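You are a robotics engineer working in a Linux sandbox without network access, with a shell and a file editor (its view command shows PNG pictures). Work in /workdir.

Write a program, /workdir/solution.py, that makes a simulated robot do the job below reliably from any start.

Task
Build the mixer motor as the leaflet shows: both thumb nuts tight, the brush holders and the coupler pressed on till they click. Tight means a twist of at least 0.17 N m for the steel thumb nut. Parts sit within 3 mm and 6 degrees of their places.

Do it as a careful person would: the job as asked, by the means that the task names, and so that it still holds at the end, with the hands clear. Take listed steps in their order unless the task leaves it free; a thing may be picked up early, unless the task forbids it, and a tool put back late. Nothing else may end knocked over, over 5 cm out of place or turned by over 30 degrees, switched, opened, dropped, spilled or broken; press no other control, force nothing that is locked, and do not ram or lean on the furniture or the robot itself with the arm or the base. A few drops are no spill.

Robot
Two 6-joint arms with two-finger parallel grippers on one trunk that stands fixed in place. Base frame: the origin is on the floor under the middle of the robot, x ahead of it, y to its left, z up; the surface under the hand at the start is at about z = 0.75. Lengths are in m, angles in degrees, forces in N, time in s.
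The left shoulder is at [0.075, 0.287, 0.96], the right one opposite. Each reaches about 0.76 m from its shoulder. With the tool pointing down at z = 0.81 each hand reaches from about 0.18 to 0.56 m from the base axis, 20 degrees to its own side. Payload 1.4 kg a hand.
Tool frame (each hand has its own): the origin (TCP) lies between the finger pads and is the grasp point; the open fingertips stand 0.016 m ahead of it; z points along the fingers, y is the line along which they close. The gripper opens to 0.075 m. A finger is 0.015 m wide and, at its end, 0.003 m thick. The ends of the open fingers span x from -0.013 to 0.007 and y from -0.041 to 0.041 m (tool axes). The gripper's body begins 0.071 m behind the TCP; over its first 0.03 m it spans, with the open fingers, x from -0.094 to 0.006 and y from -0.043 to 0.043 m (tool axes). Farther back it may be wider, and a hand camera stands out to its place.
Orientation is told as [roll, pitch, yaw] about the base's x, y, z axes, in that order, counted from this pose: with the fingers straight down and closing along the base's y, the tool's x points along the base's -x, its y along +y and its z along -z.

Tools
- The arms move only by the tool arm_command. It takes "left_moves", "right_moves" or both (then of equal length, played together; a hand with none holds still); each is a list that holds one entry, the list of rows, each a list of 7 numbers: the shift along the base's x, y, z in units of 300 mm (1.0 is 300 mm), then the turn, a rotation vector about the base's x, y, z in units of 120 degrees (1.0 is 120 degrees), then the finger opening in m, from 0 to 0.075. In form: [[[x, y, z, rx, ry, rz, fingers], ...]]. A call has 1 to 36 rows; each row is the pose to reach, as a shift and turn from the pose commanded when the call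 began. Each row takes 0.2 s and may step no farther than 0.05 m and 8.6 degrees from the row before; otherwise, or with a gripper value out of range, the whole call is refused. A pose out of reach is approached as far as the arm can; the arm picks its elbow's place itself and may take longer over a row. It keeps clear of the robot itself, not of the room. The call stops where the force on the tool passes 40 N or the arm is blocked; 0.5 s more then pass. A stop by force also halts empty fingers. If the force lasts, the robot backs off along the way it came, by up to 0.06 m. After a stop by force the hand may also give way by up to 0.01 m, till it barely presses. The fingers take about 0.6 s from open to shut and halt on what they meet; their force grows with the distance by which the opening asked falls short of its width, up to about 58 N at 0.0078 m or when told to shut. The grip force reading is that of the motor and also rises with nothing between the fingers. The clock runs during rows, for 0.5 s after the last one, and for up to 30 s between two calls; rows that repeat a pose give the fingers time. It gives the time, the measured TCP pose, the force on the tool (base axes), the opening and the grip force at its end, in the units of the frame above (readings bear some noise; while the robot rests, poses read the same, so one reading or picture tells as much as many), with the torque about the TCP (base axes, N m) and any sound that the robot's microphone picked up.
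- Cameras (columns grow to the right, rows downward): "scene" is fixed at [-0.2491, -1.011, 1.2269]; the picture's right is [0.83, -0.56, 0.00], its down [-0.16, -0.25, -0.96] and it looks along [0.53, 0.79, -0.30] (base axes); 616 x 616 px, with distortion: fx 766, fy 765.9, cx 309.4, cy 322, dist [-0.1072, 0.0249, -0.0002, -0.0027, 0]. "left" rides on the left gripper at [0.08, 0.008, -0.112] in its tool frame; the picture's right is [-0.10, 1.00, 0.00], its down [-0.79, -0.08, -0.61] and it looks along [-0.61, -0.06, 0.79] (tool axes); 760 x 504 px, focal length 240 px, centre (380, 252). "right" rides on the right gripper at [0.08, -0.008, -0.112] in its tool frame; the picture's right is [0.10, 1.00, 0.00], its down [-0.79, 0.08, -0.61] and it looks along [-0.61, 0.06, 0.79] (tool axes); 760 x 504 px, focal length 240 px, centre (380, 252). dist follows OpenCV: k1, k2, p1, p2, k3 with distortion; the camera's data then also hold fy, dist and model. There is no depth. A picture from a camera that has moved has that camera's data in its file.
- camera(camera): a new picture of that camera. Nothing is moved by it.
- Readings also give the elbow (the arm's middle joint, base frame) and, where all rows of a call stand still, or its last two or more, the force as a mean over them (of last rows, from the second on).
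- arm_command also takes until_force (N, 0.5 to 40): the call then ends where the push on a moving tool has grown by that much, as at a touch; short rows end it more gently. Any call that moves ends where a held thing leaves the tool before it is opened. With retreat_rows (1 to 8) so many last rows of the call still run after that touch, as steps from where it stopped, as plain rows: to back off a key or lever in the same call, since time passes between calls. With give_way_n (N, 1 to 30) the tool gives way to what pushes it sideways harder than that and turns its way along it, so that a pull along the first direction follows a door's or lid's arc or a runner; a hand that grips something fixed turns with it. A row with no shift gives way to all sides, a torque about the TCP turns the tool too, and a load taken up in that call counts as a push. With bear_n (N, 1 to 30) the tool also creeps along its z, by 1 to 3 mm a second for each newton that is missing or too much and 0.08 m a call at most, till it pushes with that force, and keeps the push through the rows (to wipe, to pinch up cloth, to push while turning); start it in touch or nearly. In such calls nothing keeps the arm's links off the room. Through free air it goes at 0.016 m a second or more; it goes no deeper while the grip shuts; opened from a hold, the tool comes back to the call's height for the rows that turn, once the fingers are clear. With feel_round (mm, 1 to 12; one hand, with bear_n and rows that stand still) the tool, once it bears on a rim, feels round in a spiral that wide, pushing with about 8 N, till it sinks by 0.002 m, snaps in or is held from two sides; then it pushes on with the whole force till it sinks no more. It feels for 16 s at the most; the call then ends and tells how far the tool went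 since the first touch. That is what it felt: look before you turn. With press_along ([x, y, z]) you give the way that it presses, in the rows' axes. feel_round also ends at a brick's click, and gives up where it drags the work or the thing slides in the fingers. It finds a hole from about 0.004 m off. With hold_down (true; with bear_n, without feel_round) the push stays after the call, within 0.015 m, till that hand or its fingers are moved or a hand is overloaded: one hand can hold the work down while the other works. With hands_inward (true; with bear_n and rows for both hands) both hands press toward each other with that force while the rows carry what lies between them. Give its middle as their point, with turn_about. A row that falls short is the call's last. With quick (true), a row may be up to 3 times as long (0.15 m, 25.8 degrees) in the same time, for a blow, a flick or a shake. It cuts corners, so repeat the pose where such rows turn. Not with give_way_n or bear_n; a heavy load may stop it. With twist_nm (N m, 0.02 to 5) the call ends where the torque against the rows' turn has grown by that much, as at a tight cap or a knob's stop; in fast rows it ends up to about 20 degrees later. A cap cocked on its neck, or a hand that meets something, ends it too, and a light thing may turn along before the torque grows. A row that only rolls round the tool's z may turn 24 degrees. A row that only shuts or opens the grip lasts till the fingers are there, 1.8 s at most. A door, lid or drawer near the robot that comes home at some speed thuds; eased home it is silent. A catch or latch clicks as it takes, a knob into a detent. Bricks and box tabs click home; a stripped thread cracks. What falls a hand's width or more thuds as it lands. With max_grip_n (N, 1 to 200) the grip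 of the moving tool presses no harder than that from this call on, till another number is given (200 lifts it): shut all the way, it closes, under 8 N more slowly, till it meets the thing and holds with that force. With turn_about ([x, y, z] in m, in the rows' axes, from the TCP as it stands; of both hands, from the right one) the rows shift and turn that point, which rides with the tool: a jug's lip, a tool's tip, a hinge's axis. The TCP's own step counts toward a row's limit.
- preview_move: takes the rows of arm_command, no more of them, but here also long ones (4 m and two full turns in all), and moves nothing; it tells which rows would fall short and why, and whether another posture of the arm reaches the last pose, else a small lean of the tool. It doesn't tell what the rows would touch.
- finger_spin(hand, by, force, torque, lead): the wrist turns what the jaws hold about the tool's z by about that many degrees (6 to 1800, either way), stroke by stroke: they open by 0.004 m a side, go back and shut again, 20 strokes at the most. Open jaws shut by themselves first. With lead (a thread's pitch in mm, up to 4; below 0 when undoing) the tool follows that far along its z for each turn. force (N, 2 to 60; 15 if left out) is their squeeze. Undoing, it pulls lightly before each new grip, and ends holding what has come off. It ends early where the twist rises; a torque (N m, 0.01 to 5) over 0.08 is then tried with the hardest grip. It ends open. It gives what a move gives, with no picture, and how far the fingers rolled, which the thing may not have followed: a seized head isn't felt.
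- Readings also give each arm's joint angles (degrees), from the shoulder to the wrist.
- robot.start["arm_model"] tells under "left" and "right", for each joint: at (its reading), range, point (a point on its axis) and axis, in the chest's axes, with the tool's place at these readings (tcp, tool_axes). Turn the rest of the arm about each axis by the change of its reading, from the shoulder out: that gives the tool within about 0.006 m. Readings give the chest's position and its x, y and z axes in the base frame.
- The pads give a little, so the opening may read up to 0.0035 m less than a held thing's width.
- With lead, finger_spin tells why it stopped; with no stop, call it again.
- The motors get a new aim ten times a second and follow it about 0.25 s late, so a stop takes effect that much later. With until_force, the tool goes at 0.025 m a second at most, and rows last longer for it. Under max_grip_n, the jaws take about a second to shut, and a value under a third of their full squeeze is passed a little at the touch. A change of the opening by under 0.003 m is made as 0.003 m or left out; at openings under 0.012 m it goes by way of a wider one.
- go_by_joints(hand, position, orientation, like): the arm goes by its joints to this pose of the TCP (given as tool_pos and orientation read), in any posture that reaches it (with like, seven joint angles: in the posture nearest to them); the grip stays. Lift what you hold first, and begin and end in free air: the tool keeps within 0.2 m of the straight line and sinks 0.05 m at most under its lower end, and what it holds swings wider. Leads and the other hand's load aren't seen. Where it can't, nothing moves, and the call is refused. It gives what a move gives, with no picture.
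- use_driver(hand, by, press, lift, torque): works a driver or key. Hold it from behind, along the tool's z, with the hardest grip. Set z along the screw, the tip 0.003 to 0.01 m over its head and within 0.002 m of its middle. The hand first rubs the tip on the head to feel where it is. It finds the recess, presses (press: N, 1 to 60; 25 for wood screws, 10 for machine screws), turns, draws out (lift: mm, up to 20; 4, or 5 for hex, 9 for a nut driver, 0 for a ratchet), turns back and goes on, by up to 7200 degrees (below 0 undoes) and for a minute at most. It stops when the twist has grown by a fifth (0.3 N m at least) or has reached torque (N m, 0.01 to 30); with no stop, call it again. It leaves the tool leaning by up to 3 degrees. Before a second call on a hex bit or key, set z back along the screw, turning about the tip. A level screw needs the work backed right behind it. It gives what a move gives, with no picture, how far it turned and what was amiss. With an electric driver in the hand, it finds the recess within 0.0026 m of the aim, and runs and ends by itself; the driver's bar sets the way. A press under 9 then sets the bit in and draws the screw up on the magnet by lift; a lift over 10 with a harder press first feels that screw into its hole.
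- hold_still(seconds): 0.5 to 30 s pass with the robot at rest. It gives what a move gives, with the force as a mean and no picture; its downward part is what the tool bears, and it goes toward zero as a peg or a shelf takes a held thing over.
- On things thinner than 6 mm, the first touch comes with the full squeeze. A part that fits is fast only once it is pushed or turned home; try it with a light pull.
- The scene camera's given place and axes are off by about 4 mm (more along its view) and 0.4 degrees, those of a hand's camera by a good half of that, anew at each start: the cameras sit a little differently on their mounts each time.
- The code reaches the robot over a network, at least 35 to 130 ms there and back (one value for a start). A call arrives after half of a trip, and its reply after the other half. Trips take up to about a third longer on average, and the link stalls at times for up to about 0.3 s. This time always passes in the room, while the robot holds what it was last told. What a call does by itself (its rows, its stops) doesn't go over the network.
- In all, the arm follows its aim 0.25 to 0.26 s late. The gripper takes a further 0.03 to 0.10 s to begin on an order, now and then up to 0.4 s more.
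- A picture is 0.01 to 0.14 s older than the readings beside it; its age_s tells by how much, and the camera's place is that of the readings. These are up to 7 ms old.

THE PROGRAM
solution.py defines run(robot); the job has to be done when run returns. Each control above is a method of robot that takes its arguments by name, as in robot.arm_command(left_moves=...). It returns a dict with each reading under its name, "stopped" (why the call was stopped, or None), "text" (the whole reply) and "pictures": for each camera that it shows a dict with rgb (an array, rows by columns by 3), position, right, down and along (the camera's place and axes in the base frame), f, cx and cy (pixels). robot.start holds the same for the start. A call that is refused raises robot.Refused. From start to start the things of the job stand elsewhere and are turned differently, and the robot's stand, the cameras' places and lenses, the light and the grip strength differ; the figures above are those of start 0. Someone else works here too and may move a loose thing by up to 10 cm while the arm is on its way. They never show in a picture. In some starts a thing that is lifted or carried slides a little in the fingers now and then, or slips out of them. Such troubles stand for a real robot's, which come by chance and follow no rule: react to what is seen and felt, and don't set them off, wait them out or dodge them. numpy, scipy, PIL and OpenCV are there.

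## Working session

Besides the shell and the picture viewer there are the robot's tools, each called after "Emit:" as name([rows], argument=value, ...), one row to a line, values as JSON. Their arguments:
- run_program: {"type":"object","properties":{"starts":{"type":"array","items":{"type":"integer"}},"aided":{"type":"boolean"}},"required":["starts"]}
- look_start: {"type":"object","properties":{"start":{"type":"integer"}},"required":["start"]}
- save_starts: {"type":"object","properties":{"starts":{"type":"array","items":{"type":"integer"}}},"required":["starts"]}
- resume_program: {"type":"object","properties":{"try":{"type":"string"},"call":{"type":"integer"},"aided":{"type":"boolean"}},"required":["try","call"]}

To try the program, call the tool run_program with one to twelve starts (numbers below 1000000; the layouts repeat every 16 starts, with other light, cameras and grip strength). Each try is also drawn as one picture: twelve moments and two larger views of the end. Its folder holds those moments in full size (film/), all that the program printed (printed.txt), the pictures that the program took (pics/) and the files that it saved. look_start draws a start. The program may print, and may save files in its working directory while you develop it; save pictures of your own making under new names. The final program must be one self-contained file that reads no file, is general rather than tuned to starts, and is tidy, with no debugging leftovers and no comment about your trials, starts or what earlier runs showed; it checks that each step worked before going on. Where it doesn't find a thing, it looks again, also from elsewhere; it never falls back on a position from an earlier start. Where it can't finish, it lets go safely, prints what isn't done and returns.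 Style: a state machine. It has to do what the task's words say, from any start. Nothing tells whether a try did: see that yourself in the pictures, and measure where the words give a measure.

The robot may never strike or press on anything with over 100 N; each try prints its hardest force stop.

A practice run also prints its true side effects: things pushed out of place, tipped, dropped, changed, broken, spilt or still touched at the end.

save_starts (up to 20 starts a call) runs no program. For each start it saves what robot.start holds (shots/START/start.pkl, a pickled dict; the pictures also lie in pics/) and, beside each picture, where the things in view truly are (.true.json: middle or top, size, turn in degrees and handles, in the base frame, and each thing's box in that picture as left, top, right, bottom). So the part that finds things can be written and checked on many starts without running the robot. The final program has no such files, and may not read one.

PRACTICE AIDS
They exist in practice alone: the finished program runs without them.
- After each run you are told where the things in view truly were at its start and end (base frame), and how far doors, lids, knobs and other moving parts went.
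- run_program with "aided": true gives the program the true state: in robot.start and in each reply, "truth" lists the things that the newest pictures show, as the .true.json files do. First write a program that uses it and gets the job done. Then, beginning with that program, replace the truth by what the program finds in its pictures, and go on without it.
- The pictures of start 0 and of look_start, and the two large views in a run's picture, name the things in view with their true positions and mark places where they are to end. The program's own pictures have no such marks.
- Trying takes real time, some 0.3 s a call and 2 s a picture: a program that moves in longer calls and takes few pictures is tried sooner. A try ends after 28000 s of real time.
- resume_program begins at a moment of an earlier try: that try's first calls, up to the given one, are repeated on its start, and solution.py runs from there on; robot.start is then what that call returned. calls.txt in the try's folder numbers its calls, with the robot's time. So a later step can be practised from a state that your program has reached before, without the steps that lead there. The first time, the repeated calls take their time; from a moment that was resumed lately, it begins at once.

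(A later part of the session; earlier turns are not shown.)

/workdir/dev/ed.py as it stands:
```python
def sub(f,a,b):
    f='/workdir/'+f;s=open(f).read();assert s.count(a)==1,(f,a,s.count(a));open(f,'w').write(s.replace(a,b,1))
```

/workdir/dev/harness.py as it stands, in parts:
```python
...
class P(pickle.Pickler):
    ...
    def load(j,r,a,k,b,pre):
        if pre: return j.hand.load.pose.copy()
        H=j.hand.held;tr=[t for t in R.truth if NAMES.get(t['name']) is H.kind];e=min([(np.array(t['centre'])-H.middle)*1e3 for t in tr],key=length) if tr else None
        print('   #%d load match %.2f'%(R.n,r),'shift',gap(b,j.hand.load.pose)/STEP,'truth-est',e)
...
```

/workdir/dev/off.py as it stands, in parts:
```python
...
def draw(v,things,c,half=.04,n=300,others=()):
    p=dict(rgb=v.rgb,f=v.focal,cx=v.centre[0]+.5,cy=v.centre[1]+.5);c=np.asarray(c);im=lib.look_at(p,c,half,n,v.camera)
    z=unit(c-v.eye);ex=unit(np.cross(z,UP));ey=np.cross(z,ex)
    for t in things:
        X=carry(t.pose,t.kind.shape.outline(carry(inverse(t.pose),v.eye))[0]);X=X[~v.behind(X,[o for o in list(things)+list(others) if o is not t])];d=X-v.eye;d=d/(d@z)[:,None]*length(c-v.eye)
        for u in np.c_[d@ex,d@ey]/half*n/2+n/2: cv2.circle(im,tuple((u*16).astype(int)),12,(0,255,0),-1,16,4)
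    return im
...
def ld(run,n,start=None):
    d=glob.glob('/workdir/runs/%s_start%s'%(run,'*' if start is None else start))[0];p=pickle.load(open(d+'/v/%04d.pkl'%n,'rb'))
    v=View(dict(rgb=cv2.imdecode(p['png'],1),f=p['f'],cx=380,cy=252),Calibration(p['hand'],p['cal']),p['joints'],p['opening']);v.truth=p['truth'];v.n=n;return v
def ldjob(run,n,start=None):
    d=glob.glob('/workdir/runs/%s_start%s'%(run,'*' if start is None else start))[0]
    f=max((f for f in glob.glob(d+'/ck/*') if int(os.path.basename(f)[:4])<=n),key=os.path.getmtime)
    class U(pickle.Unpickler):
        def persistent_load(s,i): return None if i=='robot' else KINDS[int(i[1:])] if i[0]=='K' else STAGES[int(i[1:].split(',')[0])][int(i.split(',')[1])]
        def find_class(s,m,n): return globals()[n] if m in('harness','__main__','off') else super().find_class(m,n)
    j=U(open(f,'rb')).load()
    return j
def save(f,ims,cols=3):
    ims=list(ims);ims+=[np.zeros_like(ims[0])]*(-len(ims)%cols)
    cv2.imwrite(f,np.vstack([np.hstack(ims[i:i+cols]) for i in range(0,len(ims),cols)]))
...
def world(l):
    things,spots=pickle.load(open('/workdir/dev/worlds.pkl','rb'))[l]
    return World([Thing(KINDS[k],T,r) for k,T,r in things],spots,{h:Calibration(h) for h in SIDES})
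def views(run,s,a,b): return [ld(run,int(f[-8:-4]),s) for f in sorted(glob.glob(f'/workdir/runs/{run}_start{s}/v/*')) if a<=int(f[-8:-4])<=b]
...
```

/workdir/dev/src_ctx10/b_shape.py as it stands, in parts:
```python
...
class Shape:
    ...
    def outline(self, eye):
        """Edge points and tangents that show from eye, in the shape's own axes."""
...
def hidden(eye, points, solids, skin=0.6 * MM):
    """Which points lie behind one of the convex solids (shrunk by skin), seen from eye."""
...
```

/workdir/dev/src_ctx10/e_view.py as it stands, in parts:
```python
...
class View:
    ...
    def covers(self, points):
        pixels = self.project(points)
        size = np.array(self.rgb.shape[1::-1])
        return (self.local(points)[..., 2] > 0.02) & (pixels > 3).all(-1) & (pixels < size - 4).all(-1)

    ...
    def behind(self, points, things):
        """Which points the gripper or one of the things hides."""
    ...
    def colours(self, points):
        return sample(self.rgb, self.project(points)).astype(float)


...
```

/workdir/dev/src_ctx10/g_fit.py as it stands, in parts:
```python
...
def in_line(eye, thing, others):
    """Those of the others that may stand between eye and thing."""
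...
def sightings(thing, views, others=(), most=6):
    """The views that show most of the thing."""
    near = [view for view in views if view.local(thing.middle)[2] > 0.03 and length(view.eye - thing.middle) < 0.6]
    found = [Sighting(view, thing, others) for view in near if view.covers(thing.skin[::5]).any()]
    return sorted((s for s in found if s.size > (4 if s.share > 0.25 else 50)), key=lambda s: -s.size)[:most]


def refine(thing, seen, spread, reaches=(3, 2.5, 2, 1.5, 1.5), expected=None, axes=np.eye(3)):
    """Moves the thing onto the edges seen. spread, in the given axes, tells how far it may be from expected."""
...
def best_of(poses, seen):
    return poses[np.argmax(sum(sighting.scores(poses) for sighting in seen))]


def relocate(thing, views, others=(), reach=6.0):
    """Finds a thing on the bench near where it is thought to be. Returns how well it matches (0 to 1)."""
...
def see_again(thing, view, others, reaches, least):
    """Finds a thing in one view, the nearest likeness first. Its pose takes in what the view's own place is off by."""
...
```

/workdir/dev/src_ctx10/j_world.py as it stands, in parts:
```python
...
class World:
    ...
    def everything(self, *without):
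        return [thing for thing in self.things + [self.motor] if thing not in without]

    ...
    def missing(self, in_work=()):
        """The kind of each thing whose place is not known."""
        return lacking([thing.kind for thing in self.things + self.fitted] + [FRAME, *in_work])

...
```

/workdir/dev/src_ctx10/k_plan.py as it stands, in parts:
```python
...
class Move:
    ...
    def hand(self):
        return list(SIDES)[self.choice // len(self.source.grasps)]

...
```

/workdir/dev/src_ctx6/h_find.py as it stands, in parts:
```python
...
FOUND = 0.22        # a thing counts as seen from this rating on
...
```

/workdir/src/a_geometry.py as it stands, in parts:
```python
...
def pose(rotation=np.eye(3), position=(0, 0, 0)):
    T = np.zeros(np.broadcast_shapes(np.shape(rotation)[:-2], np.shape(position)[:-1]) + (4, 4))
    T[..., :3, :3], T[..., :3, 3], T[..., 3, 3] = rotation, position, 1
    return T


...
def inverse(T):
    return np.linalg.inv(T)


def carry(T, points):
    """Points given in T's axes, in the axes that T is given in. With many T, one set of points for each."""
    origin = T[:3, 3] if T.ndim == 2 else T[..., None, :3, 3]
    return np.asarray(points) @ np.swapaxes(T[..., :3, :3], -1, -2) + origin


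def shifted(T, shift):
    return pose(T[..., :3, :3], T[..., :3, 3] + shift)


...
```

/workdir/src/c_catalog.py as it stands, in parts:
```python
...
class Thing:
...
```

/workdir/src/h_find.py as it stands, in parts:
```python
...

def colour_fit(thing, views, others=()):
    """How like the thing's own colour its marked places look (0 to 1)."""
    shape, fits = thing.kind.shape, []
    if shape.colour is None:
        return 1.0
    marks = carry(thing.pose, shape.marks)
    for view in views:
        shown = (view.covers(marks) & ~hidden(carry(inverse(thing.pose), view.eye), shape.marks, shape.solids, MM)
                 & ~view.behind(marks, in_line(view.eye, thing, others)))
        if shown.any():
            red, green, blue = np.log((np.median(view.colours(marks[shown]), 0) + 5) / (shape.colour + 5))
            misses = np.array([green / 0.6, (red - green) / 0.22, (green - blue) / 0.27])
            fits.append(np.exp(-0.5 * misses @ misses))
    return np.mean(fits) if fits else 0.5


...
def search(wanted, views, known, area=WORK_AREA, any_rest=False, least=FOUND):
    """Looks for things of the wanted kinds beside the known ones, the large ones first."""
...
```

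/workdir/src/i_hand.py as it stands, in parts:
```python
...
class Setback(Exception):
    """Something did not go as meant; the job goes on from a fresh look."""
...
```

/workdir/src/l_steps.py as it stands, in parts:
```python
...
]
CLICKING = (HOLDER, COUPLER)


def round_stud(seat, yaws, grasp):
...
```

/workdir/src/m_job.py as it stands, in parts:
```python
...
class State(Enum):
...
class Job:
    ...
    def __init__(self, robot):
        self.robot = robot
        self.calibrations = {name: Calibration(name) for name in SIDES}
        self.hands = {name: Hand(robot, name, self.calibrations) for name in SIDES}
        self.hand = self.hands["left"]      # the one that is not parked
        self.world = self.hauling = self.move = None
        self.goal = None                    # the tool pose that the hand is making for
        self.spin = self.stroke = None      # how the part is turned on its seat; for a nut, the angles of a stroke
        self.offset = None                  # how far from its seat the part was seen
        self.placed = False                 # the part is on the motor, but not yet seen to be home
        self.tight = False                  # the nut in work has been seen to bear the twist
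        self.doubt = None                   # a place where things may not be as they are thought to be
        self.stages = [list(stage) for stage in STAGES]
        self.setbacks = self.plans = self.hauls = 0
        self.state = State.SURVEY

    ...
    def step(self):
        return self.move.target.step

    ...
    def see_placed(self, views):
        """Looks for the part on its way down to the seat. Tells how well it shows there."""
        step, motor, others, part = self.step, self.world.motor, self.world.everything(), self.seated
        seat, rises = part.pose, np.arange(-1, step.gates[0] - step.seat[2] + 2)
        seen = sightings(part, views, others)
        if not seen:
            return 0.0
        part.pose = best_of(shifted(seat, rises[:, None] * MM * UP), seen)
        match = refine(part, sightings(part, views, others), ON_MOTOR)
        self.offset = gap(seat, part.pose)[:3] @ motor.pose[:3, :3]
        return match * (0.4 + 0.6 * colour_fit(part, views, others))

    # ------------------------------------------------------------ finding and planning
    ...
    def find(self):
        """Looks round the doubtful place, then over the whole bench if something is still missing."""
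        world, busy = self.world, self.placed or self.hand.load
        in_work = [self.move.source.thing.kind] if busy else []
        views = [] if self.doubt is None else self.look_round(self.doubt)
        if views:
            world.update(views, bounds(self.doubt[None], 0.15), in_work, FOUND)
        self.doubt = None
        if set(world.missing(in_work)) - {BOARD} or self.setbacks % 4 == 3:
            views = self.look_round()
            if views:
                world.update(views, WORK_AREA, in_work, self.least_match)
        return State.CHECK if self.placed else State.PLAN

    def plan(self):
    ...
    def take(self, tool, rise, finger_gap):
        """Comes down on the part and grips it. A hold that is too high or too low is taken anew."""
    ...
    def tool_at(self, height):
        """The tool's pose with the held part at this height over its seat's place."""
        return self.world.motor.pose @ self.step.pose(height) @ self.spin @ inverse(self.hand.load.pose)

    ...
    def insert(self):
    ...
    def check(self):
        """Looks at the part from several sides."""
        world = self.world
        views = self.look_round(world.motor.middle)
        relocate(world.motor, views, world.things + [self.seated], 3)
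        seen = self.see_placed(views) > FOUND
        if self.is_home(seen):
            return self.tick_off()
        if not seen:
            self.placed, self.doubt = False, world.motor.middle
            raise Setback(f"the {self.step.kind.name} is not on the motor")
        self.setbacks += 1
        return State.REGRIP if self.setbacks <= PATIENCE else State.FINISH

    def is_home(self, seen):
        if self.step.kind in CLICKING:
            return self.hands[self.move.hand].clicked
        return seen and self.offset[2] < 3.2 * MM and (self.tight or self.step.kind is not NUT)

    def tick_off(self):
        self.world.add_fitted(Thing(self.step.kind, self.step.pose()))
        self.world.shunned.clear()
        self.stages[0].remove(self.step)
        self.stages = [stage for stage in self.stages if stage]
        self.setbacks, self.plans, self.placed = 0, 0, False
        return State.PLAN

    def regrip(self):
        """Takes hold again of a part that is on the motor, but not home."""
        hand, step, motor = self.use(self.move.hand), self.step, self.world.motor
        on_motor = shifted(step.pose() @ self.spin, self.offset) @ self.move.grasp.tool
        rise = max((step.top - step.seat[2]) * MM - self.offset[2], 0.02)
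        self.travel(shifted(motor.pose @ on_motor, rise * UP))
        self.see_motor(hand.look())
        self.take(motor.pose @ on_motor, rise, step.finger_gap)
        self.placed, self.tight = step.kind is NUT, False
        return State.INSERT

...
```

```bash
cd /workdir; grep -h FITTED runs/032_start75/out.txt runs/032_start79/out.txt | cut -c1-200; echo; cat dev/off.py; python3 - <<'EOF'
import glob,re,collections,numpy as np
H=collections.defaultdict(list)
for f in glob.glob('/workdir/runs/0[23][0-9]_start*/out.txt'):
    if int(f.split('/')[3][:3])<29: continue
    for l in open(f):
        m=re.search(r'FITTED (.*?) (\d+) match ([-\d.]+)',l)
        if m: H[m[1],int(m[2])>1].append(float(m[3]))
for k,v in sorted(H.items()): print(k,len(v),np.sort(v)[:12],np.median(v))
EOF
```

```text
   #173 FITTED bearing 1 match 0.44 [-0.16 -0.21  0.47]  bearing (0.0 0.0 z0 19.0) t0 y-134
   #266 FITTED brush holder 1 match 0.45 [ 0.14 -0.   -1.09]  holder (0.4 28.0 z0 20.5) t0 y0
   #321 FITTED brush holder 1 match 0.54 [ 0.13  0.22 -0.44]  holder (0.4 -27.5 z0 21.5) t0 y-180; holder (0.4 28.0 z0 20.5) t0 y0
   #339 FITTED brass pillar 1 match 0.41 [0.16 0.08 0.12]  pillar (-39.7 -0.2 z0 14.0) t0 y9
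   #361 FITTED brass pillar 1 match 0.15 [ 0.37  0.18 -0.59]  pillar (-39.7 -0.2 z0 14.0) t0 y9; pillar (40.5 0.8 z0 14.0) t0 y66
   #371 FITTED brass pillar 5 match 0.20 [ 0.25 -0.33 -0.14]  pillar (-39.7 -0.2 z0 14.0) t0 y9; pillar (40.5 0.8 z0 14.0) t0 y66
   #135 FITTED bearing 1 match 0.55 [-0.23 -0.24 -1.4 ]  bearing (0.7 -0.8 z0 19.0) t0 y135
   #217 FITTED brush holder 1 match 0.34 [-0.17  0.1  -0.76]  holder (-0.2 27.7 z0 20.5) t0 y-180
   #318 FITTED brush holder 1 match 0.42 [ 0.03 -0.18 -1.11]  holder (0.2 -27.7 z0 21.5) t1 y0; holder (0.6 28.3 z0 20.5) t0 y-180
   #338 FITTED brass pillar 1 match 0.14 [0.23 0.5  1.07]  pillar (-40.5 -0.7 z0 14.0) t0 y-98
   #348 FITTED brass pillar 5 match 0.21 [ 0.82  0.62 -0.16]  pillar (-40.5 -0.7 z0 14.0) t0 y-98
   #462 FITTED brass pillar 1 match 0.20 [0.02 0.43 2.03]  pillar (39.7 0.1 z0 14.0) t0 y102; pillar (-40.5 -0.7 z0 14.0) t0 y-98
   #477 FITTED brass pillar 5 match 0.27 [0.48 0.51 1.83]  pillar (39.7 0.1 z0 14.0) t0 y102; pillar (-40.5 -0.7 z0 14.0) t0 y-98

import sys,os,time; sys.path.insert(0,'/workdir/dev')
os.environ['OMP_NUM_THREADS']='1';os.environ['OPENBLAS_NUM_THREADS']='1'
import lib,build,pickle; build.load(globals())
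np.set_printoptions(suppress=True,precision=2,linewidth=200);cv2.setNumThreads(1)
NAMES={'motor frame':FRAME,'ball bearing':BEARING,'long brass pillar':BRASS,'short blue pillar':BLUE,'stator':STATOR,'armature':ARMATURE,'bearing bridge':BRIDGE,'cooling fan':FAN,'brush holder':HOLDER,'steel thumb nut':NUT,'black coupler':COUPLER,'peg board':BOARD}
def true_thing(t):
    k=NAMES[t['name']];R=about('z',t['yaw'])
    if k is HOLDER and t['tilt']>45: R=R@about('y',-90)
    T=pose(R,np.array(t['centre'])-R@k.middle);rest=(0,8 if T[2,3]>.755 else 0)
    if k is HOLDER and t['tilt']>45: T=T@pose(about('z',180));rest=k.rests[0]
    return Thing(k,T,rest)
def mkview(l,cal):
    h=l['cam'];T=pose(lib.rpy2R(l['read'][h+'_orientation']),l['read'][h+'_tool_pos']);v=View(l['pic'],cal[h],joints_for(h,T),l['read'][h+'_width']);v.tag=l['tag'];v.truth=l['truth'];return v
def survey(s,cached=True):
    dn=f'/workdir/runs/008_start{s}' if isinstance(s,int) else s;L=lib.load_log(dn);cal={h:Calibration(h) for h in SIDES}
    V=[mkview(l,cal) for l in L if l['tag']=='survey'];f=dn+'/cal.pkl'
    if cached and os.path.exists(f):
        vals,cams,spots=pickle.load(open(f,'rb'));cal={h:Calibration(h,vals[h]) for h in SIDES}
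        for v,c in zip(V,cams): v.camera=c;v.mount=cal[v.hand].mount
    else:
        spots,eq=calibrate_by_spots(V,cal);F=search([k for k in KINDS for i in range(k.count)],V,[]);calibrate_by_things(V,cal,F,eq);print('found',len(F));pickle.dump(({h:c.values for h,c in cal.items()},[v.camera for v in V],spots),open(f,'wb'))
    tr={(t['name'],tuple(t['centre'])):t for l in L for t in l['truth'] or [] if t['name'] in NAMES}
    return L,V,cal,spots,[true_thing(t) for t in tr.values()]
def draw(v,things,c,half=.04,n=300,others=()):
    p=dict(rgb=v.rgb,f=v.focal,cx=v.centre[0]+.5,cy=v.centre[1]+.5);c=np.asarray(c);im=lib.look_at(p,c,half,n,v.camera)
    z=unit(c-v.eye);ex=unit(np.cross(z,UP));ey=np.cross(z,ex)
    for t in things:
        X=carry(t.pose,t.kind.shape.outline(carry(inverse(t.pose),v.eye))[0]);X=X[~v.behind(X,[o for o in list(things)+list(others) if o is not t])];d=X-v.eye;d=d/(d@z)[:,None]*length(c-v.eye)
        for u in np.c_[d@ex,d@ey]/half*n/2+n/2: cv2.circle(im,tuple((u*16).astype(int)),12,(0,255,0),-1,16,4)
    return im
STARTS=(1,4,7,12,13,14,15)
import glob
def ld(run,n,start=None):
    d=glob.glob('/workdir/runs/%s_start%s'%(run,'*' if start is None else start))[0];p=pickle.load(open(d+'/v/%04d.pkl'%n,'rb'))
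    v=View(dict(rgb=cv2.imdecode(p['png'],1),f=p['f'],cx=380,cy=252),Calibration(p['hand'],p['cal']),p['joints'],p['opening']);v.truth=p['truth'];v.n=n;return v
def ldjob(run,n,start=None):
    d=glob.glob('/workdir/runs/%s_start%s'%(run,'*' if start is None else start))[0]
    f=max((f for f in glob.glob(d+'/ck/*') if int(os.path.basename(f)[:4])<=n),key=os.path.getmtime)
    class U(pickle.Unpickler):
        def persistent_load(s,i): return None if i=='robot' else KINDS[int(i[1:])] if i[0]=='K' else STAGES[int(i[1:].split(',')[0])][int(i.split(',')[1])]
        def find_class(s,m,n): return globals()[n] if m in('harness','__main__','off') else super().find_class(m,n)
    j=U(open(f,'rb')).load()
    return j
def save(f,ims,cols=3):
    ims=list(ims);ims+=[np.zeros_like(ims[0])]*(-len(ims)%cols)
    cv2.imwrite(f,np.vstack([np.hstack(ims[i:i+cols]) for i in range(0,len(ims),cols)]))
def topview(W,extra=(),S=1000):
    im=np.full((int(.75*S),int(1.3*S),3),255,np.uint8);px=lambda p:(int((.65-p[1])*S),int((.85-p[0])*S))
    for x in np.arange(.1,.85,.1): cv2.line(im,px((x,-.65)),px((x,.65)),(225,225,225));cv2.putText(im,'%.1f'%x,px((x,.64)),0,.4,0)
    for y in np.arange(-.6,.65,.1): cv2.line(im,px((.1,y)),px((.85,y)),(225,225,225));cv2.putText(im,'%.1f'%y,px((.11,y)),0,.4,0)
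    C=W.cloud()
    for p in C[np.argsort(C[:,2])]: cv2.circle(im,px(p),1,tuple(int(c) for c in cv2.applyColorMap(np.uint8([[np.clip((p[2]-.75)/.15*255,0,255)]]),cv2.COLORMAP_JET)[0,0]),-1)
    for t in W.things: cv2.putText(im,t.kind.name[:5],px(t.middle+[.015,-.012,0]),0,.4,0)
    for P in extra:
        for p in P: cv2.circle(im,px(p),2,(255,0,255),-1)
    return im
class Rb: start={f'{h}_{k}':v for h in SIDES for k,v in dict(orientation=[0,0,0],tool_pos=[.3,SIDES[h]*.3,1],width=.07,wrist_force=[0,0,0],torque=[0,0,0]).items()}|dict(pictures={h:dict(position=np.zeros(3)) for h in SIDES})
def world(l):
    things,spots=pickle.load(open('/workdir/dev/worlds.pkl','rb'))[l]
    return World([Thing(KINDS[k],T,r) for k,T,r in things],spots,{h:Calibration(h) for h in SIDES})
def views(run,s,a,b): return [ld(run,int(f[-8:-4]),s) for f in sorted(glob.glob(f'/workdir/runs/{run}_start{s}/v/*')) if a<=int(f[-8:-4])<=b]
def resurvey(run,s):
    V=[ld(run,int(f[-8:-4]),s) for f in sorted(glob.glob(f'/workdir/runs/{run}_start{s}/v/*'))[:24]];cal={h:Calibration(h) for h in SIDES}
    spots,eq=calibrate_by_spots(V,cal);tr={(t['name'],tuple(t['centre'])):t for v in V for t in v.truth or [] if t['name'] in NAMES}
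    return V,cal,spots,eq,[true_thing(t) for t in tr.values()]
('armature', False) 27 [0.35 0.36 0.41 0.42 0.43 0.44 0.47 0.48 0.48 0.49 0.5  0.5 ] 0.52
('armature', True) 3 [0.05 0.06 0.07] 0.06
('bearing', False) 56 [0.4  0.42 0.42 0.43 0.44 0.44 0.44 0.44 0.45 0.45 0.45 0.48] 0.55
('blue pillar', False) 55 [0.05 0.29 0.34 0.39 0.4  0.43 0.43 0.44 0.44 0.44 0.46 0.48] 0.57
('blue pillar', True) 1 [0.06] 0.06
('brass pillar', False) 63 [0.12 0.13 0.14 0.14 0.15 0.15 0.2  0.21 0.21 0.22 0.25 0.25] 0.31
('brass pillar', True) 13 [0.02 0.05 0.07 0.2  0.21 0.24 0.27 0.27 0.28 0.3  0.31 0.32] 0.27
('bridge', False) 27 [0.38 0.39 0.43 0.46 0.47 0.47 0.48 0.49 0.49 0.5  0.5  0.51] 0.52
('brush holder', False) 63 [0.04 0.26 0.29 0.32 0.33 0.34 0.35 0.35 0.35 0.36 0.36 0.37] 0.47
('brush holder', True) 3 [0.13 0.15 0.33] 0.15
('coupler', False) 22 [0.3  0.33 0.33 0.36 0.36 0.37 0.38 0.38 0.39 0.4  0.41 0.41] 0.41
('fan', False) 23 [0.41 0.44 0.44 0.45 0.46 0.5  0.51 0.52 0.53 0.54 0.54 0.55] 0.55
('fan', True) 1 [0.12] 0.12
('stator', False) 28 [0.37 0.41 0.44 0.52 0.52 0.53 0.56 0.56 0.57 0.58 0.58 0.59] 0.595
('stator', True) 1 [0.62] 0.62
('thumb nut', False) 57 [0.23 0.25 0.25 0.28 0.29 0.29 0.29 0.3  0.3  0.3  0.3  0.3 ] 0.41
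('thumb nut', True) 7 [0.06 0.42 0.43 0.46 0.46 0.49 0.49] 0.46
```

```bash
cd /workdir; cat > dev/t11.py <<'EOF'
from off import *
import re
ims=[]
for run,s,a,b in (('032',75,361,371),('032',79,338,348)):
    V=views(run,s,a,b);j=ldjob(run,a,s);W=j.world
    V=[v for v in V]
    for v in V:
        see_again(W.motor,v,W.things+[j.seated],(4,),.1)
        p=j.seated;m=refine(p,sightings(p,[v],W.everything()),ON_MOTOR);c=colour_fit(p,[v],W.everything())
        sh=p.kind.shape;marks=carry(p.pose,sh.marks);shown=v.covers(marks)&~hidden(carry(inverse(p.pose),v.eye),sh.marks,sh.solids,MM)&~v.behind(marks,W.everything())
        print(s,v.n,'edge %.2f colour %.2f'%(m,c),np.median(v.colours(marks[shown]),0) if shown.any() else None)
        ims.append(draw(v,[p],p.middle,.035,260,[W.motor]))
save('/tmp/a.png',ims,6)
EOF
cd dev; python3 t11.py
```

```text
75 361 edge 0.28 colour 0.25 [119. 106.  73.]
75 363 edge 0.23 colour 0.78 [102.  77.  44.]
75 365 edge 0.51 colour 0.64 [94.5 75.  45. ]
75 367 edge 0.21 colour 0.38 [105.5  90.   59.5]
75 369 edge 0.49 colour 0.45 [70. 54. 35.]
75 371 edge 0.22 colour 0.34 [89. 73. 51.]
79 338 edge 0.28 colour 0.15 [130.5 115.   86.5]
79 340 edge 0.31 colour 0.20 [105.   91.5  68. ]
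79 342 edge 0.58 colour 0.11 [113.  104.5  82. ]
79 344 edge 0.32 colour 0.11 [120.  104.5  85. ]
79 346 edge 0.61 colour 0.09 [109.   96.5  81. ]
79 348 edge 0.26 colour 0.14 [107.   97.   74.5]
```

View /tmp/a.png

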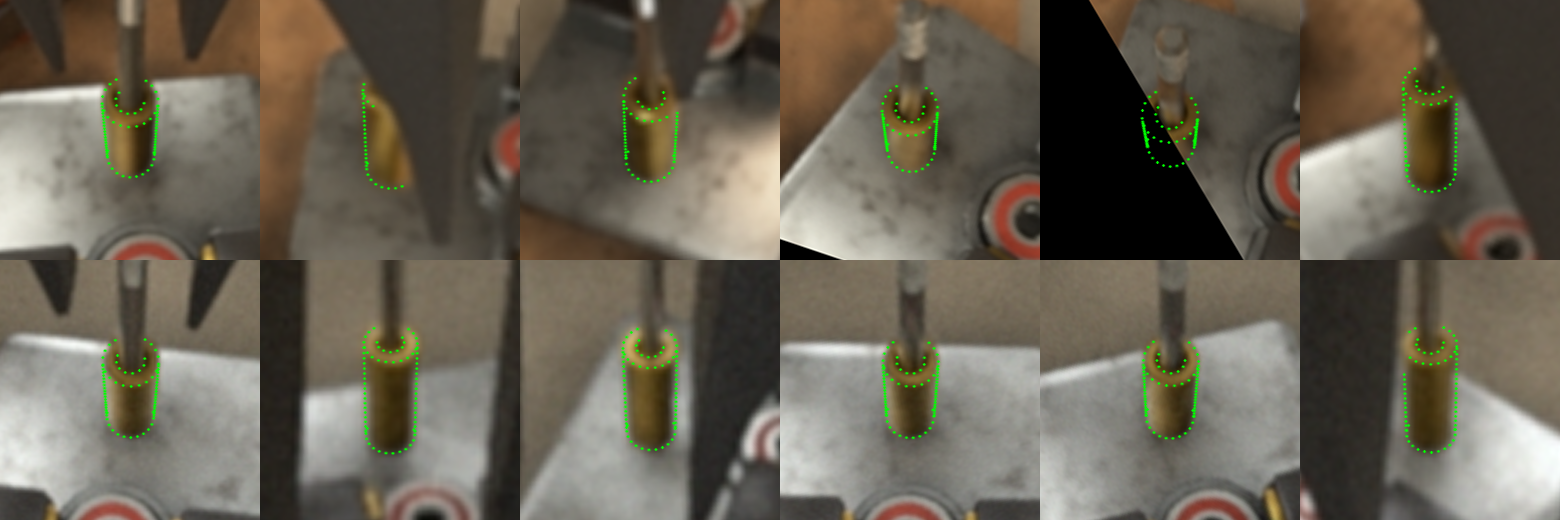

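```bash
cd /workdir; cat > dev/t12.py <<'EOF'
# dataset for the seat test: (run,start,n,kind,present,edge,colours old/new)
from off import *
import re
def cols(p,v,others,inner):
    sh=p.kind.shape
    if sh.colour is None: return None
    marks=carry(p.pose,sh.marks);eye=carry(inverse(p.pose),v.eye)
    shown=v.covers(marks)&~hidden(eye,sh.marks,sh.solids,MM)&~v.behind(marks,in_line(v.eye,p,others))
    if inner: shown&=hidden(eye,2*sh.marks-eye,sh.solids,inner*MM)
    return np.median(v.colours(marks[shown]),0) if shown.any() else None
def test(j,step,spin,v):
    W=j.world;others=W.everything();p=Thing(step.kind,W.motor.pose@step.pose()@spin);seat=p.pose;rises=np.arange(-1,step.gates[0]-step.seat[2]+2)
    seen=sightings(p,[v],others)
    if not seen: return None
    p.pose=best_of(shifted(seat,rises[:,None]*MM*UP),seen);m=refine(p,sightings(p,[v],others),ON_MOTOR)
    return m,gap(seat,p.pose)[2]/MM,cols(p,v,others,0),cols(p,v,others,2.5)
out=[]
for run in sys.argv[1:]:
  for d in sorted(glob.glob(f'/workdir/runs/{run}_start*')):
    s=int(d.split('start')[-1])
    for l in open(d+'/out.txt'):
        m=re.search(r'#(\d+) FITTED (.*?) 1 match ([-\d.]+)',l)
        if not m: continue
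        n=int(m[1])
        try: j=ldjob(run,n-1,s);v=ld(run,n,s)
        except Exception as e: print(e);continue
        W=j.world;step=j.step;see_again(W.motor,v,W.things+[j.seated],(4,),.1)
        r=test(j,step,j.spin,v)
        if r: out.append((run,s,n,step.kind.name,True,*r))
        j.tick_off()
        for st in (j.stages[0] if j.stages else []):
            r=test(j,st,np.eye(4),v)
            if r: out.append((run,s,n,st.kind.name,False,*r))
pickle.dump(out,open('/tmp/seat_%s.pkl'%sys.argv[1],'wb'))
EOF
cd dev; (python3 t12.py 029 030 > /tmp/o1 2>&1 &) ; time python3 t12.py 031 032; sleep 5; cat /tmp/o1
```

```text
real	0m23.358s
user	0m20.741s
sys	0m0.963s
```

```bash
cd /workdir/dev; cat > t13.py <<'EOF'
from off import *
D=sum((pickle.load(open('/tmp/seat_%s.pkl'%r,'rb')) for r in ('029','031')),[])
def fit(c,col):
    if c is None: return .5
    r,g,b=np.log((c+5)/(np.array(col)+5));m=np.array([g/.6,(r-g)/.22,(g-b)/.27]);return np.exp(-.5*m@m)
for k in KINDS[2:]:
    for pres in (True,False):
        R=[d for d in D if d[3]==k.name and d[4]==pres];e=np.array([d[5] for d in R]);col=k.shape.colour
        s=lambda a:(np.sort(a)[:5] if pres else np.sort(a)[-5:])
        txt='%-13s %d n=%d edge %s'%(k.name,pres,len(R),s(e))
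        if col is not None:
            for i in (7,8):
                txt+=' | %s'%s(e*(.4+.6*np.array([fit(d[i],col) for d in R])))
            txt+=' %s %s'%tuple(np.median([d[i] for d in R if d[i] is not None] or [0],0) for i in (7,8))
        print(txt)
EOF
python3 t13.py
```

```text
stator        1 n=28 edge [0.37 0.41 0.44 0.52 0.52]
stator        0 n=30 edge [0.19 0.19 0.2  0.24 0.24]
bridge        1 n=27 edge [0.38 0.39 0.43 0.46 0.47]
bridge        0 n=28 edge [0.17 0.18 0.19 0.2  0.21]
fan           1 n=23 edge [0.41 0.44 0.44 0.45 0.46]
fan           0 n=24 edge [0.12 0.12 0.13 0.13 0.16]
armature      1 n=27 edge [0.43 0.48 0.49 0.51 0.53] | [0.35 0.36 0.41 0.42 0.43] | [0.32 0.32 0.36 0.39 0.41] [166.  92.  55.] [181.  103.   54.5]
armature      0 n=28 edge [0.19 0.19 0.22 0.22 0.29] | [0.08 0.08 0.09 0.09 0.12] | [0.08 0.08 0.09 0.09 0.12] [63.5 61.  58.5] [75. 69. 64.]
bearing       1 n=56 edge [0.52 0.53 0.55 0.59 0.63] | [0.4  0.42 0.42 0.43 0.44] | [0.4  0.42 0.42 0.43 0.44] [156.    68.25  50.75] [156.    68.25  50.75]
bearing       0 n=24 edge [0.26 0.26 0.27 0.28 0.29] | [0.11 0.11 0.11 0.12 0.12] | [0.11 0.11 0.11 0.12 0.12] [137.  128.5 121. ] [141.  128.5 121. ]
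coupler       1 n=22 edge [0.43 0.48 0.48 0.48 0.49] | [0.3  0.33 0.33 0.36 0.36] | [0.34 0.34 0.34 0.35 0.35] [82. 75. 63.] [55. 50. 41.]
coupler       0 n=23 edge [0.15 0.15 0.16 0.19 0.2 ] | [0.08 0.08 0.09 0.1  0.1 ] | [0.09 0.1  0.11 0.11 0.12] [143. 132. 106.] [124. 115. 101.]
brush holder  1 n=63 edge [0.06 0.28 0.31 0.33 0.34] | [0.04 0.26 0.29 0.32 0.33] | [0.04 0.19 0.22 0.23 0.24] [82.5 77.  70. ] 0.0
brush holder  0 n=95 edge [0.31 0.31 0.32 0.38 0.41] | [0.24 0.25 0.29 0.29 0.37] | [0.22 0.22 0.22 0.26 0.29] [124.5 120.  111.5] 0.0
thumb nut     1 n=57 edge [0.4  0.48 0.49 0.5  0.5 ] | [0.23 0.25 0.25 0.28 0.29] | [0.23 0.25 0.25 0.27 0.28] [87.5 81.5 75.5] [85.5 80.5 74.5]
thumb nut     0 n=87 edge [0.23 0.23 0.23 0.26 0.27] | [0.21 0.23 0.23 0.23 0.26] | [0.21 0.23 0.23 0.23 0.26] [156.5 133.  111.5] [168. 162. 149.]
brass pillar  1 n=63 edge [0.25 0.27 0.28 0.29 0.33] | [0.12 0.13 0.14 0.14 0.15] | [0.24 0.24 0.25 0.25 0.26] [123.  104.5  72. ] [113.    89.75  49.5 ]
brass pillar  0 n=97 edge [0.19 0.21 0.24 0.25 0.35] | [0.11 0.11 0.13 0.13 0.15] | [0.11 0.12 0.12 0.13 0.31] [149.75 125.    98.25] [141.5 124.   97.5]
blue pillar   1 n=55 edge [0.12 0.4  0.46 0.49 0.49] | [0.05 0.29 0.34 0.39 0.4 ] | [0.05 0.28 0.3  0.31 0.32] [52.5 61.5 90.5] [33.75 47.   76.5 ]
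blue pillar   0 n=79 edge [0.27 0.27 0.29 0.3  0.35] | [0.13 0.14 0.14 0.14 0.15] | [0.15 0.16 0.18 0.19 0.19] [147.  122.5 108.5] [130. 115. 102.]
```

```bash
cd /workdir/dev; cat > t14.py <<'EOF'
# colours of the things in the survey, old and inner sampling
from off import *
def cols(p,v,others,inner):
    sh=p.kind.shape
    marks=carry(p.pose,sh.marks);eye=carry(inverse(p.pose),v.eye)
    shown=v.covers(marks)&~hidden(eye,sh.marks,sh.solids,MM)&~v.behind(marks,in_line(v.eye,p,others))
    if inner:
        s2=shown&hidden(eye,2*sh.marks-eye,sh.solids,inner*MM)
        if s2.any(): shown=s2
    return np.median(v.colours(marks[shown]),0) if shown.any() else None
out=[]
for run in sys.argv[1:]:
  for d in sorted(glob.glob(f'/workdir/runs/{run}_start*')):
    s=int(d.split('start')[-1]);n=min(int(os.path.basename(f)[:4]) for f in glob.glob(d+'/ck/*') if 'SURVEY' not in f);j=ldjob(run,n,s)
    V=[ld(run,int(f[-8:-4]),s) for f in sorted(glob.glob(d+'/v/*'))[:24]]
    for v in V: c=j.calibrations[v.hand];v.mount=c.mount;v.camera=c.tool_at(v.joints)@c.mount
    T=j.world.everything()
    for t in T:
        m=relocate(t,V,T,3);vs=[x.view for x in sightings(t,V,T)]
        out.append((s,t.kind.name,m,*[[c for c in (cols(t,v,T,i) for v in vs) if c is not None] if t.kind.shape.colour is not None else [] for i in (0,2.5)]))
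pickle.dump(out,open('/tmp/col_%s.pkl'%sys.argv[1],'wb'))
EOF
(python3 t14.py 029 030 > /tmp/o1 2>&1 &) ; python3 t14.py 031 032; sleep 8; cat /tmp/o1; cat > t15.py <<'EOF'
from off import *
D=sum((pickle.load(open('/tmp/col_%s.pkl'%r,'rb')) for r in ('029','031')),[])
def fit(c,col):
    r,g,b=np.log((c+5)/(np.array(col)+5));m=np.array([g/.6,(r-g)/.22,(g-b)/.27]);return np.exp(-.5*m@m)
for k in KINDS:
    R=[d for d in D if d[1]==k.name];e=np.array([d[2] for d in R]);print('%-13s n=%d edge'%(k.name,len(R)),np.sort(e)[:4])
    if k.shape.colour is not None:
        for i in (3,4):
            C=np.vstack([c for d in R for c in d[i]]);med=np.median(C,0);L=np.log((C+5)/(med+5))
            print('     med',med,'sd',np.std(np.c_[L[:,1],L[:,0]-L[:,1],L[:,1]-L[:,2]],0),'given',k.shape.colour,*[np.sort(e*(.4+.6*np.array([np.mean([fit(c,col) for c in d[i]] or [.5]) for d in R])))[:4] for col in (k.shape.colour,med)])
EOF
python3 t15.py
```

```text
frame         n=32 edge [0.41 0.41 0.41 0.43]
peg board     n=32 edge [0.49 0.57 0.59 0.6 ]
stator        n=32 edge [0.45 0.47 0.49 0.5 ]
bridge        n=32 edge [0.42 0.47 0.48 0.49]
fan           n=32 edge [0.38 0.45 0.47 0.48]
armature      n=31 edge [0.29 0.29 0.32 0.33]
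     med [135.5  79.5  46.5] sd [0.23 0.1  0.13] given [168  95  55] [0.24 0.24 0.26 0.26] [0.25 0.26 0.26 0.28]
     med [150.   76.   39.5] sd [0.3  0.09 0.14] given [168  95  55] [0.19 0.24 0.25 0.25] [0.23 0.24 0.26 0.27]
bearing       n=64 edge [0.41 0.42 0.46 0.51]
     med [176.5  94.   80. ] sd [0.21 0.16 0.07] given [180  93  78] [0.23 0.31 0.35 0.35] [0.24 0.31 0.37 0.37]
     med [177.25  93.    78.  ] sd [0.21 0.16 0.07] given [180  93  78] [0.23 0.3  0.37 0.37] [0.24 0.3  0.37 0.38]
coupler       n=32 edge [0.24 0.27 0.29 0.3 ]
     med [52.   38.75 27.75] sd [0.29 0.09 0.09] given [52 42 32] [0.21 0.22 0.23 0.27] [0.21 0.23 0.25 0.27]
     med [37.   28.   20.25] sd [0.37 0.08 0.08] given [52 42 32] [0.19 0.19 0.22 0.23] [0.22 0.24 0.27 0.28]
brush holder  n=64 edge [0.38 0.41 0.43 0.44]
     med [80.5 74.  69.5] sd [0.25 0.05 0.04] given [72 66 61] [0.35 0.36 0.37 0.41] [0.36 0.38 0.38 0.41]
     med [80.  74.5 70.5] sd [0.25 0.05 0.04] given [72 66 61] [0.35 0.36 0.37 0.42] [0.36 0.38 0.38 0.4 ]
thumb nut     n=64 edge [0.36 0.4  0.42 0.44]
     med [203.25 195.25 183.25] sd [0.28 0.03 0.05] given [175 171 162] [0.3  0.37 0.38 0.39] [0.29 0.36 0.36 0.37]
     med [204.5  196.75 187.75] sd [0.28 0.03 0.05] given [175 171 162] [0.3  0.37 0.38 0.39] [0.29 0.35 0.36 0.37]
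brass pillar  n=64 edge [0.46 0.46 0.51 0.51]
     med [97.5 69.5 32.5] sd [0.15 0.07 0.18] given [102  73  34] [0.32 0.37 0.42 0.43] [0.32 0.37 0.42 0.42]
     med [92.5 63.5 19.5] sd [0.15 0.07 0.21] given [102  73  34] [0.23 0.27 0.28 0.3 ] [0.3  0.38 0.42 0.42]
blue pillar   n=63 edge [0.44 0.46 0.49 0.51]
     med [54.75 57.75 80.25] sd [0.21 0.1  0.12] given [56 59 80] [0.36 0.41 0.41 0.43] [0.36 0.41 0.41 0.43]
     med [33.   45.5  74.75] sd [0.24 0.11 0.11] given [56 59 80] [0.26 0.28 0.3  0.3 ] [0.4  0.41 0.42 0.42]
```

```bash
cd /workdir; for d in runs/029_* runs/03[0-2]_*; do sed -n '1,/ PLAN /p' $d/out.txt | grep -A1 "UPDATE" | cut -c1-260 | sed "s|^|${d#runs/} |"; done; cat dev/t7.py | head -30
```

```text
029_start49    #137 UPDATE lost [] found [('armature', array([ 0.47, -0.36,  0.81]), (0, 0))] missing []
029_start49       truth []
029_start58    #181 UPDATE lost [] found [('blue pillar', array([ 0.61, -0.05,  0.76]), (0, 0))] missing []
029_start58       truth []
from off import *
for a in sys.argv[1:]:
    run,s=a.split(':');s=int(s);t0=time.time();V,cal,spots,eq,T=resurvey(run,s)
    F=search(lacking([]),V,[]);n=len(F);calibrate_by_things(V,cal,F,eq);F+=search(lacking([t.kind for t in F]),V,F,any_rest=True)
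    e=[min([length(t.middle-f.middle) for f in F if f.kind is t.kind]+[1]) for t in T]
    print(a,n,len(F),'worst %.1f %s'%(max(e)*1e3,T[np.argmax(e)].kind.name),'%.0fs'%(time.time()-t0),flush=True)
```

```bash
cd /workdir; cat > /tmp/e.py <<'EOF'
import sys; sys.path.insert(0,'/workdir/dev')
from ed import sub
sub('src/h_find.py','''def colour_fit(thing, views, others=()):
    """How like the thing's own colour its marked places look (0 to 1)."""
    shape, fits = thing.kind.shape, []
    if shape.colour is None:
        return 1.0
    marks = carry(thing.pose, shape.marks)
    for view in views:
        shown = (view.covers(marks) & ~hidden(carry(inverse(thing.pose), view.eye), shape.marks, shape.solids, MM)
                 & ~view.behind(marks, in_line(view.eye, thing, others)))
        if shown.any():
            red, green, blue = np.log((np.median(view.colours(marks[shown]), 0) + 5) / (shape.colour + 5))
''','''def colour_fit(thing, views, others=(), inset=-np.inf):
    """How like the thing's own colour its marks look (0 to 1); if it can, by those that lie inset from its outline."""
    shape, fits = thing.kind.shape, []
    if shape.colour is None:
        return 1.0
    marks = carry(thing.pose, shape.marks)
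    for view in views:
        eye = carry(inverse(thing.pose), view.eye)
        shown = (view.covers(marks) & ~hidden(eye, shape.marks, shape.solids, MM)
                 & ~view.behind(marks, in_line(view.eye, thing, others)))
        inner = shown & hidden(eye, 2 * shape.marks - eye, shape.solids, inset)
        if shown.any():
            colour = np.median(view.colours(marks[inner if inner.any() else shown]), 0)
            red, green, blue = np.log((colour + 5) / (shape.colour + 5))
''')
sub('src/h_find.py','inset=-np.inf','inset=-0.01')
sub('src/m_job.py','''        return match * (0.4 + 0.6 * colour_fit(part, views, others))
''','''        colour = 0.5 if step.kind in BARE_STEEL else colour_fit(part, views, others, 2.5 * MM)
        return match * (0.4 + 0.6 * colour)
''')
sub('src/l_steps.py','''CLICKING = (HOLDER, COUPLER)
''','''CLICKING = (HOLDER, COUPLER)
BARE_STEEL = (STATOR, BRIDGE, NUT, FAN)     # their colour does not tell them from the motor
''')
sub('src/m_job.py','''        self.tight = False                  # the nut''','''        self.lost = False                   # it was neither seen nor felt there, so it may have fallen off
        self.tight = False                  # the nut''')
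sub('src/m_job.py','''        world, busy = self.world, self.placed or self.hand.load
''','''        world, busy = self.world, self.placed and not self.lost or self.hand.load
''')
sub('src/m_job.py','''        return State.CHECK if self.placed else State.PLAN
''','''        if self.lost:
            self.placed, self.lost = self.step.kind in world.missing(), False
        return State.CHECK if self.placed else State.PLAN
''')
sub('src/m_job.py','''        seen = self.see_placed(views) > FOUND
        if self.is_home(seen):
            return self.tick_off()
        if not seen:
            self.placed, self.doubt = False, world.motor.middle
            raise Setback(f"the {self.step.kind.name} is not on the motor")
''','''        seen = self.see_placed(views) > self.least_match
        if self.is_home(seen):
            return self.tick_off()
        if not seen:
            self.lost, self.doubt = True, world.motor.middle
            raise Setback(f"the {self.step.kind.name} does not show on the motor")
''')
sub('src/m_job.py','''        self.take(motor.pose @ on_motor, rise, step.finger_gap)
        self.placed, self.tight = step.kind is NUT, False
''','''        self.lost = True
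        self.take(motor.pose @ on_motor, rise, step.finger_gap)
        self.placed, self.lost, self.tight = step.kind is NUT, False, False
''')
EOF
python3 /tmp/e.py; cd dev; cat > t16.py <<'EOF'
from off import *
for run,s,a,b in (('032',75,361,371),('032',79,338,348),('032',79,462,477)):
    V=views(run,s,a,b);j=ldjob(run,a-1,s);W=j.world
    see_again(W.motor,V[0],W.things+[j.seated],(4,),.1);print(j.see_placed(V[:1]),j.offset*1e3)
    relocate(W.motor,V[1:],W.things+[j.seated],3);print(j.see_placed(V[1:]),j.offset*1e3)
EOF
python3 t16.py; cd ..; awk 'length>120{print FILENAME": "FNR}' src/*.py; python3 dev/mv.py 032 73 180 190;  python3 dev/mv.py 032 73 314 320
```

```text
0.27081117249394243 [ 0.37  0.18 -0.59]
0.22008946841891225 [ 0.25 -0.33 -0.14]
0.2586632961100106 [0.23 0.5  1.07]
0.3464477498737366 [ 0.82  0.62 -0.16]
0.3662133938952112 [0.02 0.43 2.03]
0.36656582082928696 [0.48 0.51 1.83]
180 223.1 l HAUL cmd [420. -41. 787.] read-cmd [-7. 32. -1.] q [-44.  22.  -7.   6.  -0.  -6.] dq [ 1.4 -0.  -1.1 -6.4  1.5 -2.6] F [ 4.  4. -0.]
181 224.9 l HAUL cmd [413.  -8. 785.] read-cmd [-0.  1.  1.] q [-42.  22.  -8.  -1.   1.  -9.] dq [ 0.  -0.3  0.5 -0.4 -0.  -0.5] F [ 5. -4.  1.]
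182 225.7 l HAUL cmd [413.  -8. 785.] read-cmd [-1.  2. -2.] q [-42.  22.  -8.  -1.   1.  -9.] dq [ 0.  -0.  -0.5 -0.3  0.1 -0.2] F [ 1. -2.  1.]
183 226.7 l HAUL cmd [412.  -5. 812.] read-cmd [-2.  1. -3.] q [-42.  24.  -4.  -1.   1.  -9.] dq [-0.   0.3 -1.  -0.3  0.1  0.1] F [-1.  1. -1.]
185 228.1 l HAUL cmd [411.  -3. 831.] read-cmd [ 1. -0.  2.] q [-42.  25.   0.  -1.   1.  -9.] dq [ 0.   0.7 -0.2  0.5  0.2  0.1] F [-4.  3. -0.]
186 229.8 l HAUL cmd [448. -37. 868.] read-cmd [0. 0. 0.] q [-42.  24.  10.  11.   1.  -9.] dq [0. 0. 0. 0. 0. 0.] F [ 1.  1. -3.]
188 236.7 l PICK cmd [ 232.  467. 1003.] read-cmd [-41.  18.  -1.] q [ 41.  93.   5.   6.   1. -14.] dq [  8.1  -6.   -2.  -10.5   1.   -8.7] F [2. 2. 1.]
189 237.7 l PICK cmd [172. 503. 997.] read-cmd [0. 0. 0.] q [ 54.  84.   1.  -8.   4. -27.] dq [0. 0. 0. 0. 0. 0.] F [-0. -2. -2.]
190 240.8 l PICK cmd [ 232.  467. 1003.] read-cmd [-6. -5.  3.] q [ 41.  93.   5.   6.   1. -14.] dq [ 0.3 -0.7  0.4 -2.5 -0.5 -0.5] F [1. 1. 0.]
314 377.7 l INSE cmd [434. -22. 793.] read-cmd [-22.  19.  14.] q [-41.  33. -15.  12.  -0. -10.] dq [-0.3  1.6  1.8 -6.2  0.6 -0.3] F [-1.  0.  4.]
315 380.1 l INSE cmd [423. -14. 771.] read-cmd [-12.  10.  33.] q [-41.  30. -18.   8.  -1. -10.] dq [-0.4  3.9  4.1 -2.5  0.9 -0.2] F [ 2. -2. 10.]
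316 382.3 l INSE cmd [415.  -8. 752.] read-cmd [-4.  4. 46.] q [-41.  29. -21.   6.  -1. -10.] dq [-0.3  5.2  6.  -0.2  1.  -0.3] F [ 3. -2. 14.]
317 384.5 l INSE cmd [434. -22. 792.] read-cmd [-22.  18.  10.] q [-41.  33. -15.  12.  -0. -10.] dq [-0.4  1.4  1.  -6.1  0.4 -0.4] F [ 2. -2.  1.]
319 385.6 l RELE cmd [434. -22. 792.] read-cmd [-23.  20.   7.] q [-41.  33. -15.  12.  -0. -10.] dq [-0.2  1.5  0.1 -6.4  0.5 -0.3] F [ 0.  1. -0.]
320 387.0 l RELE cmd [432. -21. 845.] read-cmd [-26.  22.  -1.] q [-42.  36.  -6.  12.  -0. -10.] dq [-0.4  0.9 -1.2 -7.4  0.5 -0.3] F [-4.  4.  0.]
```

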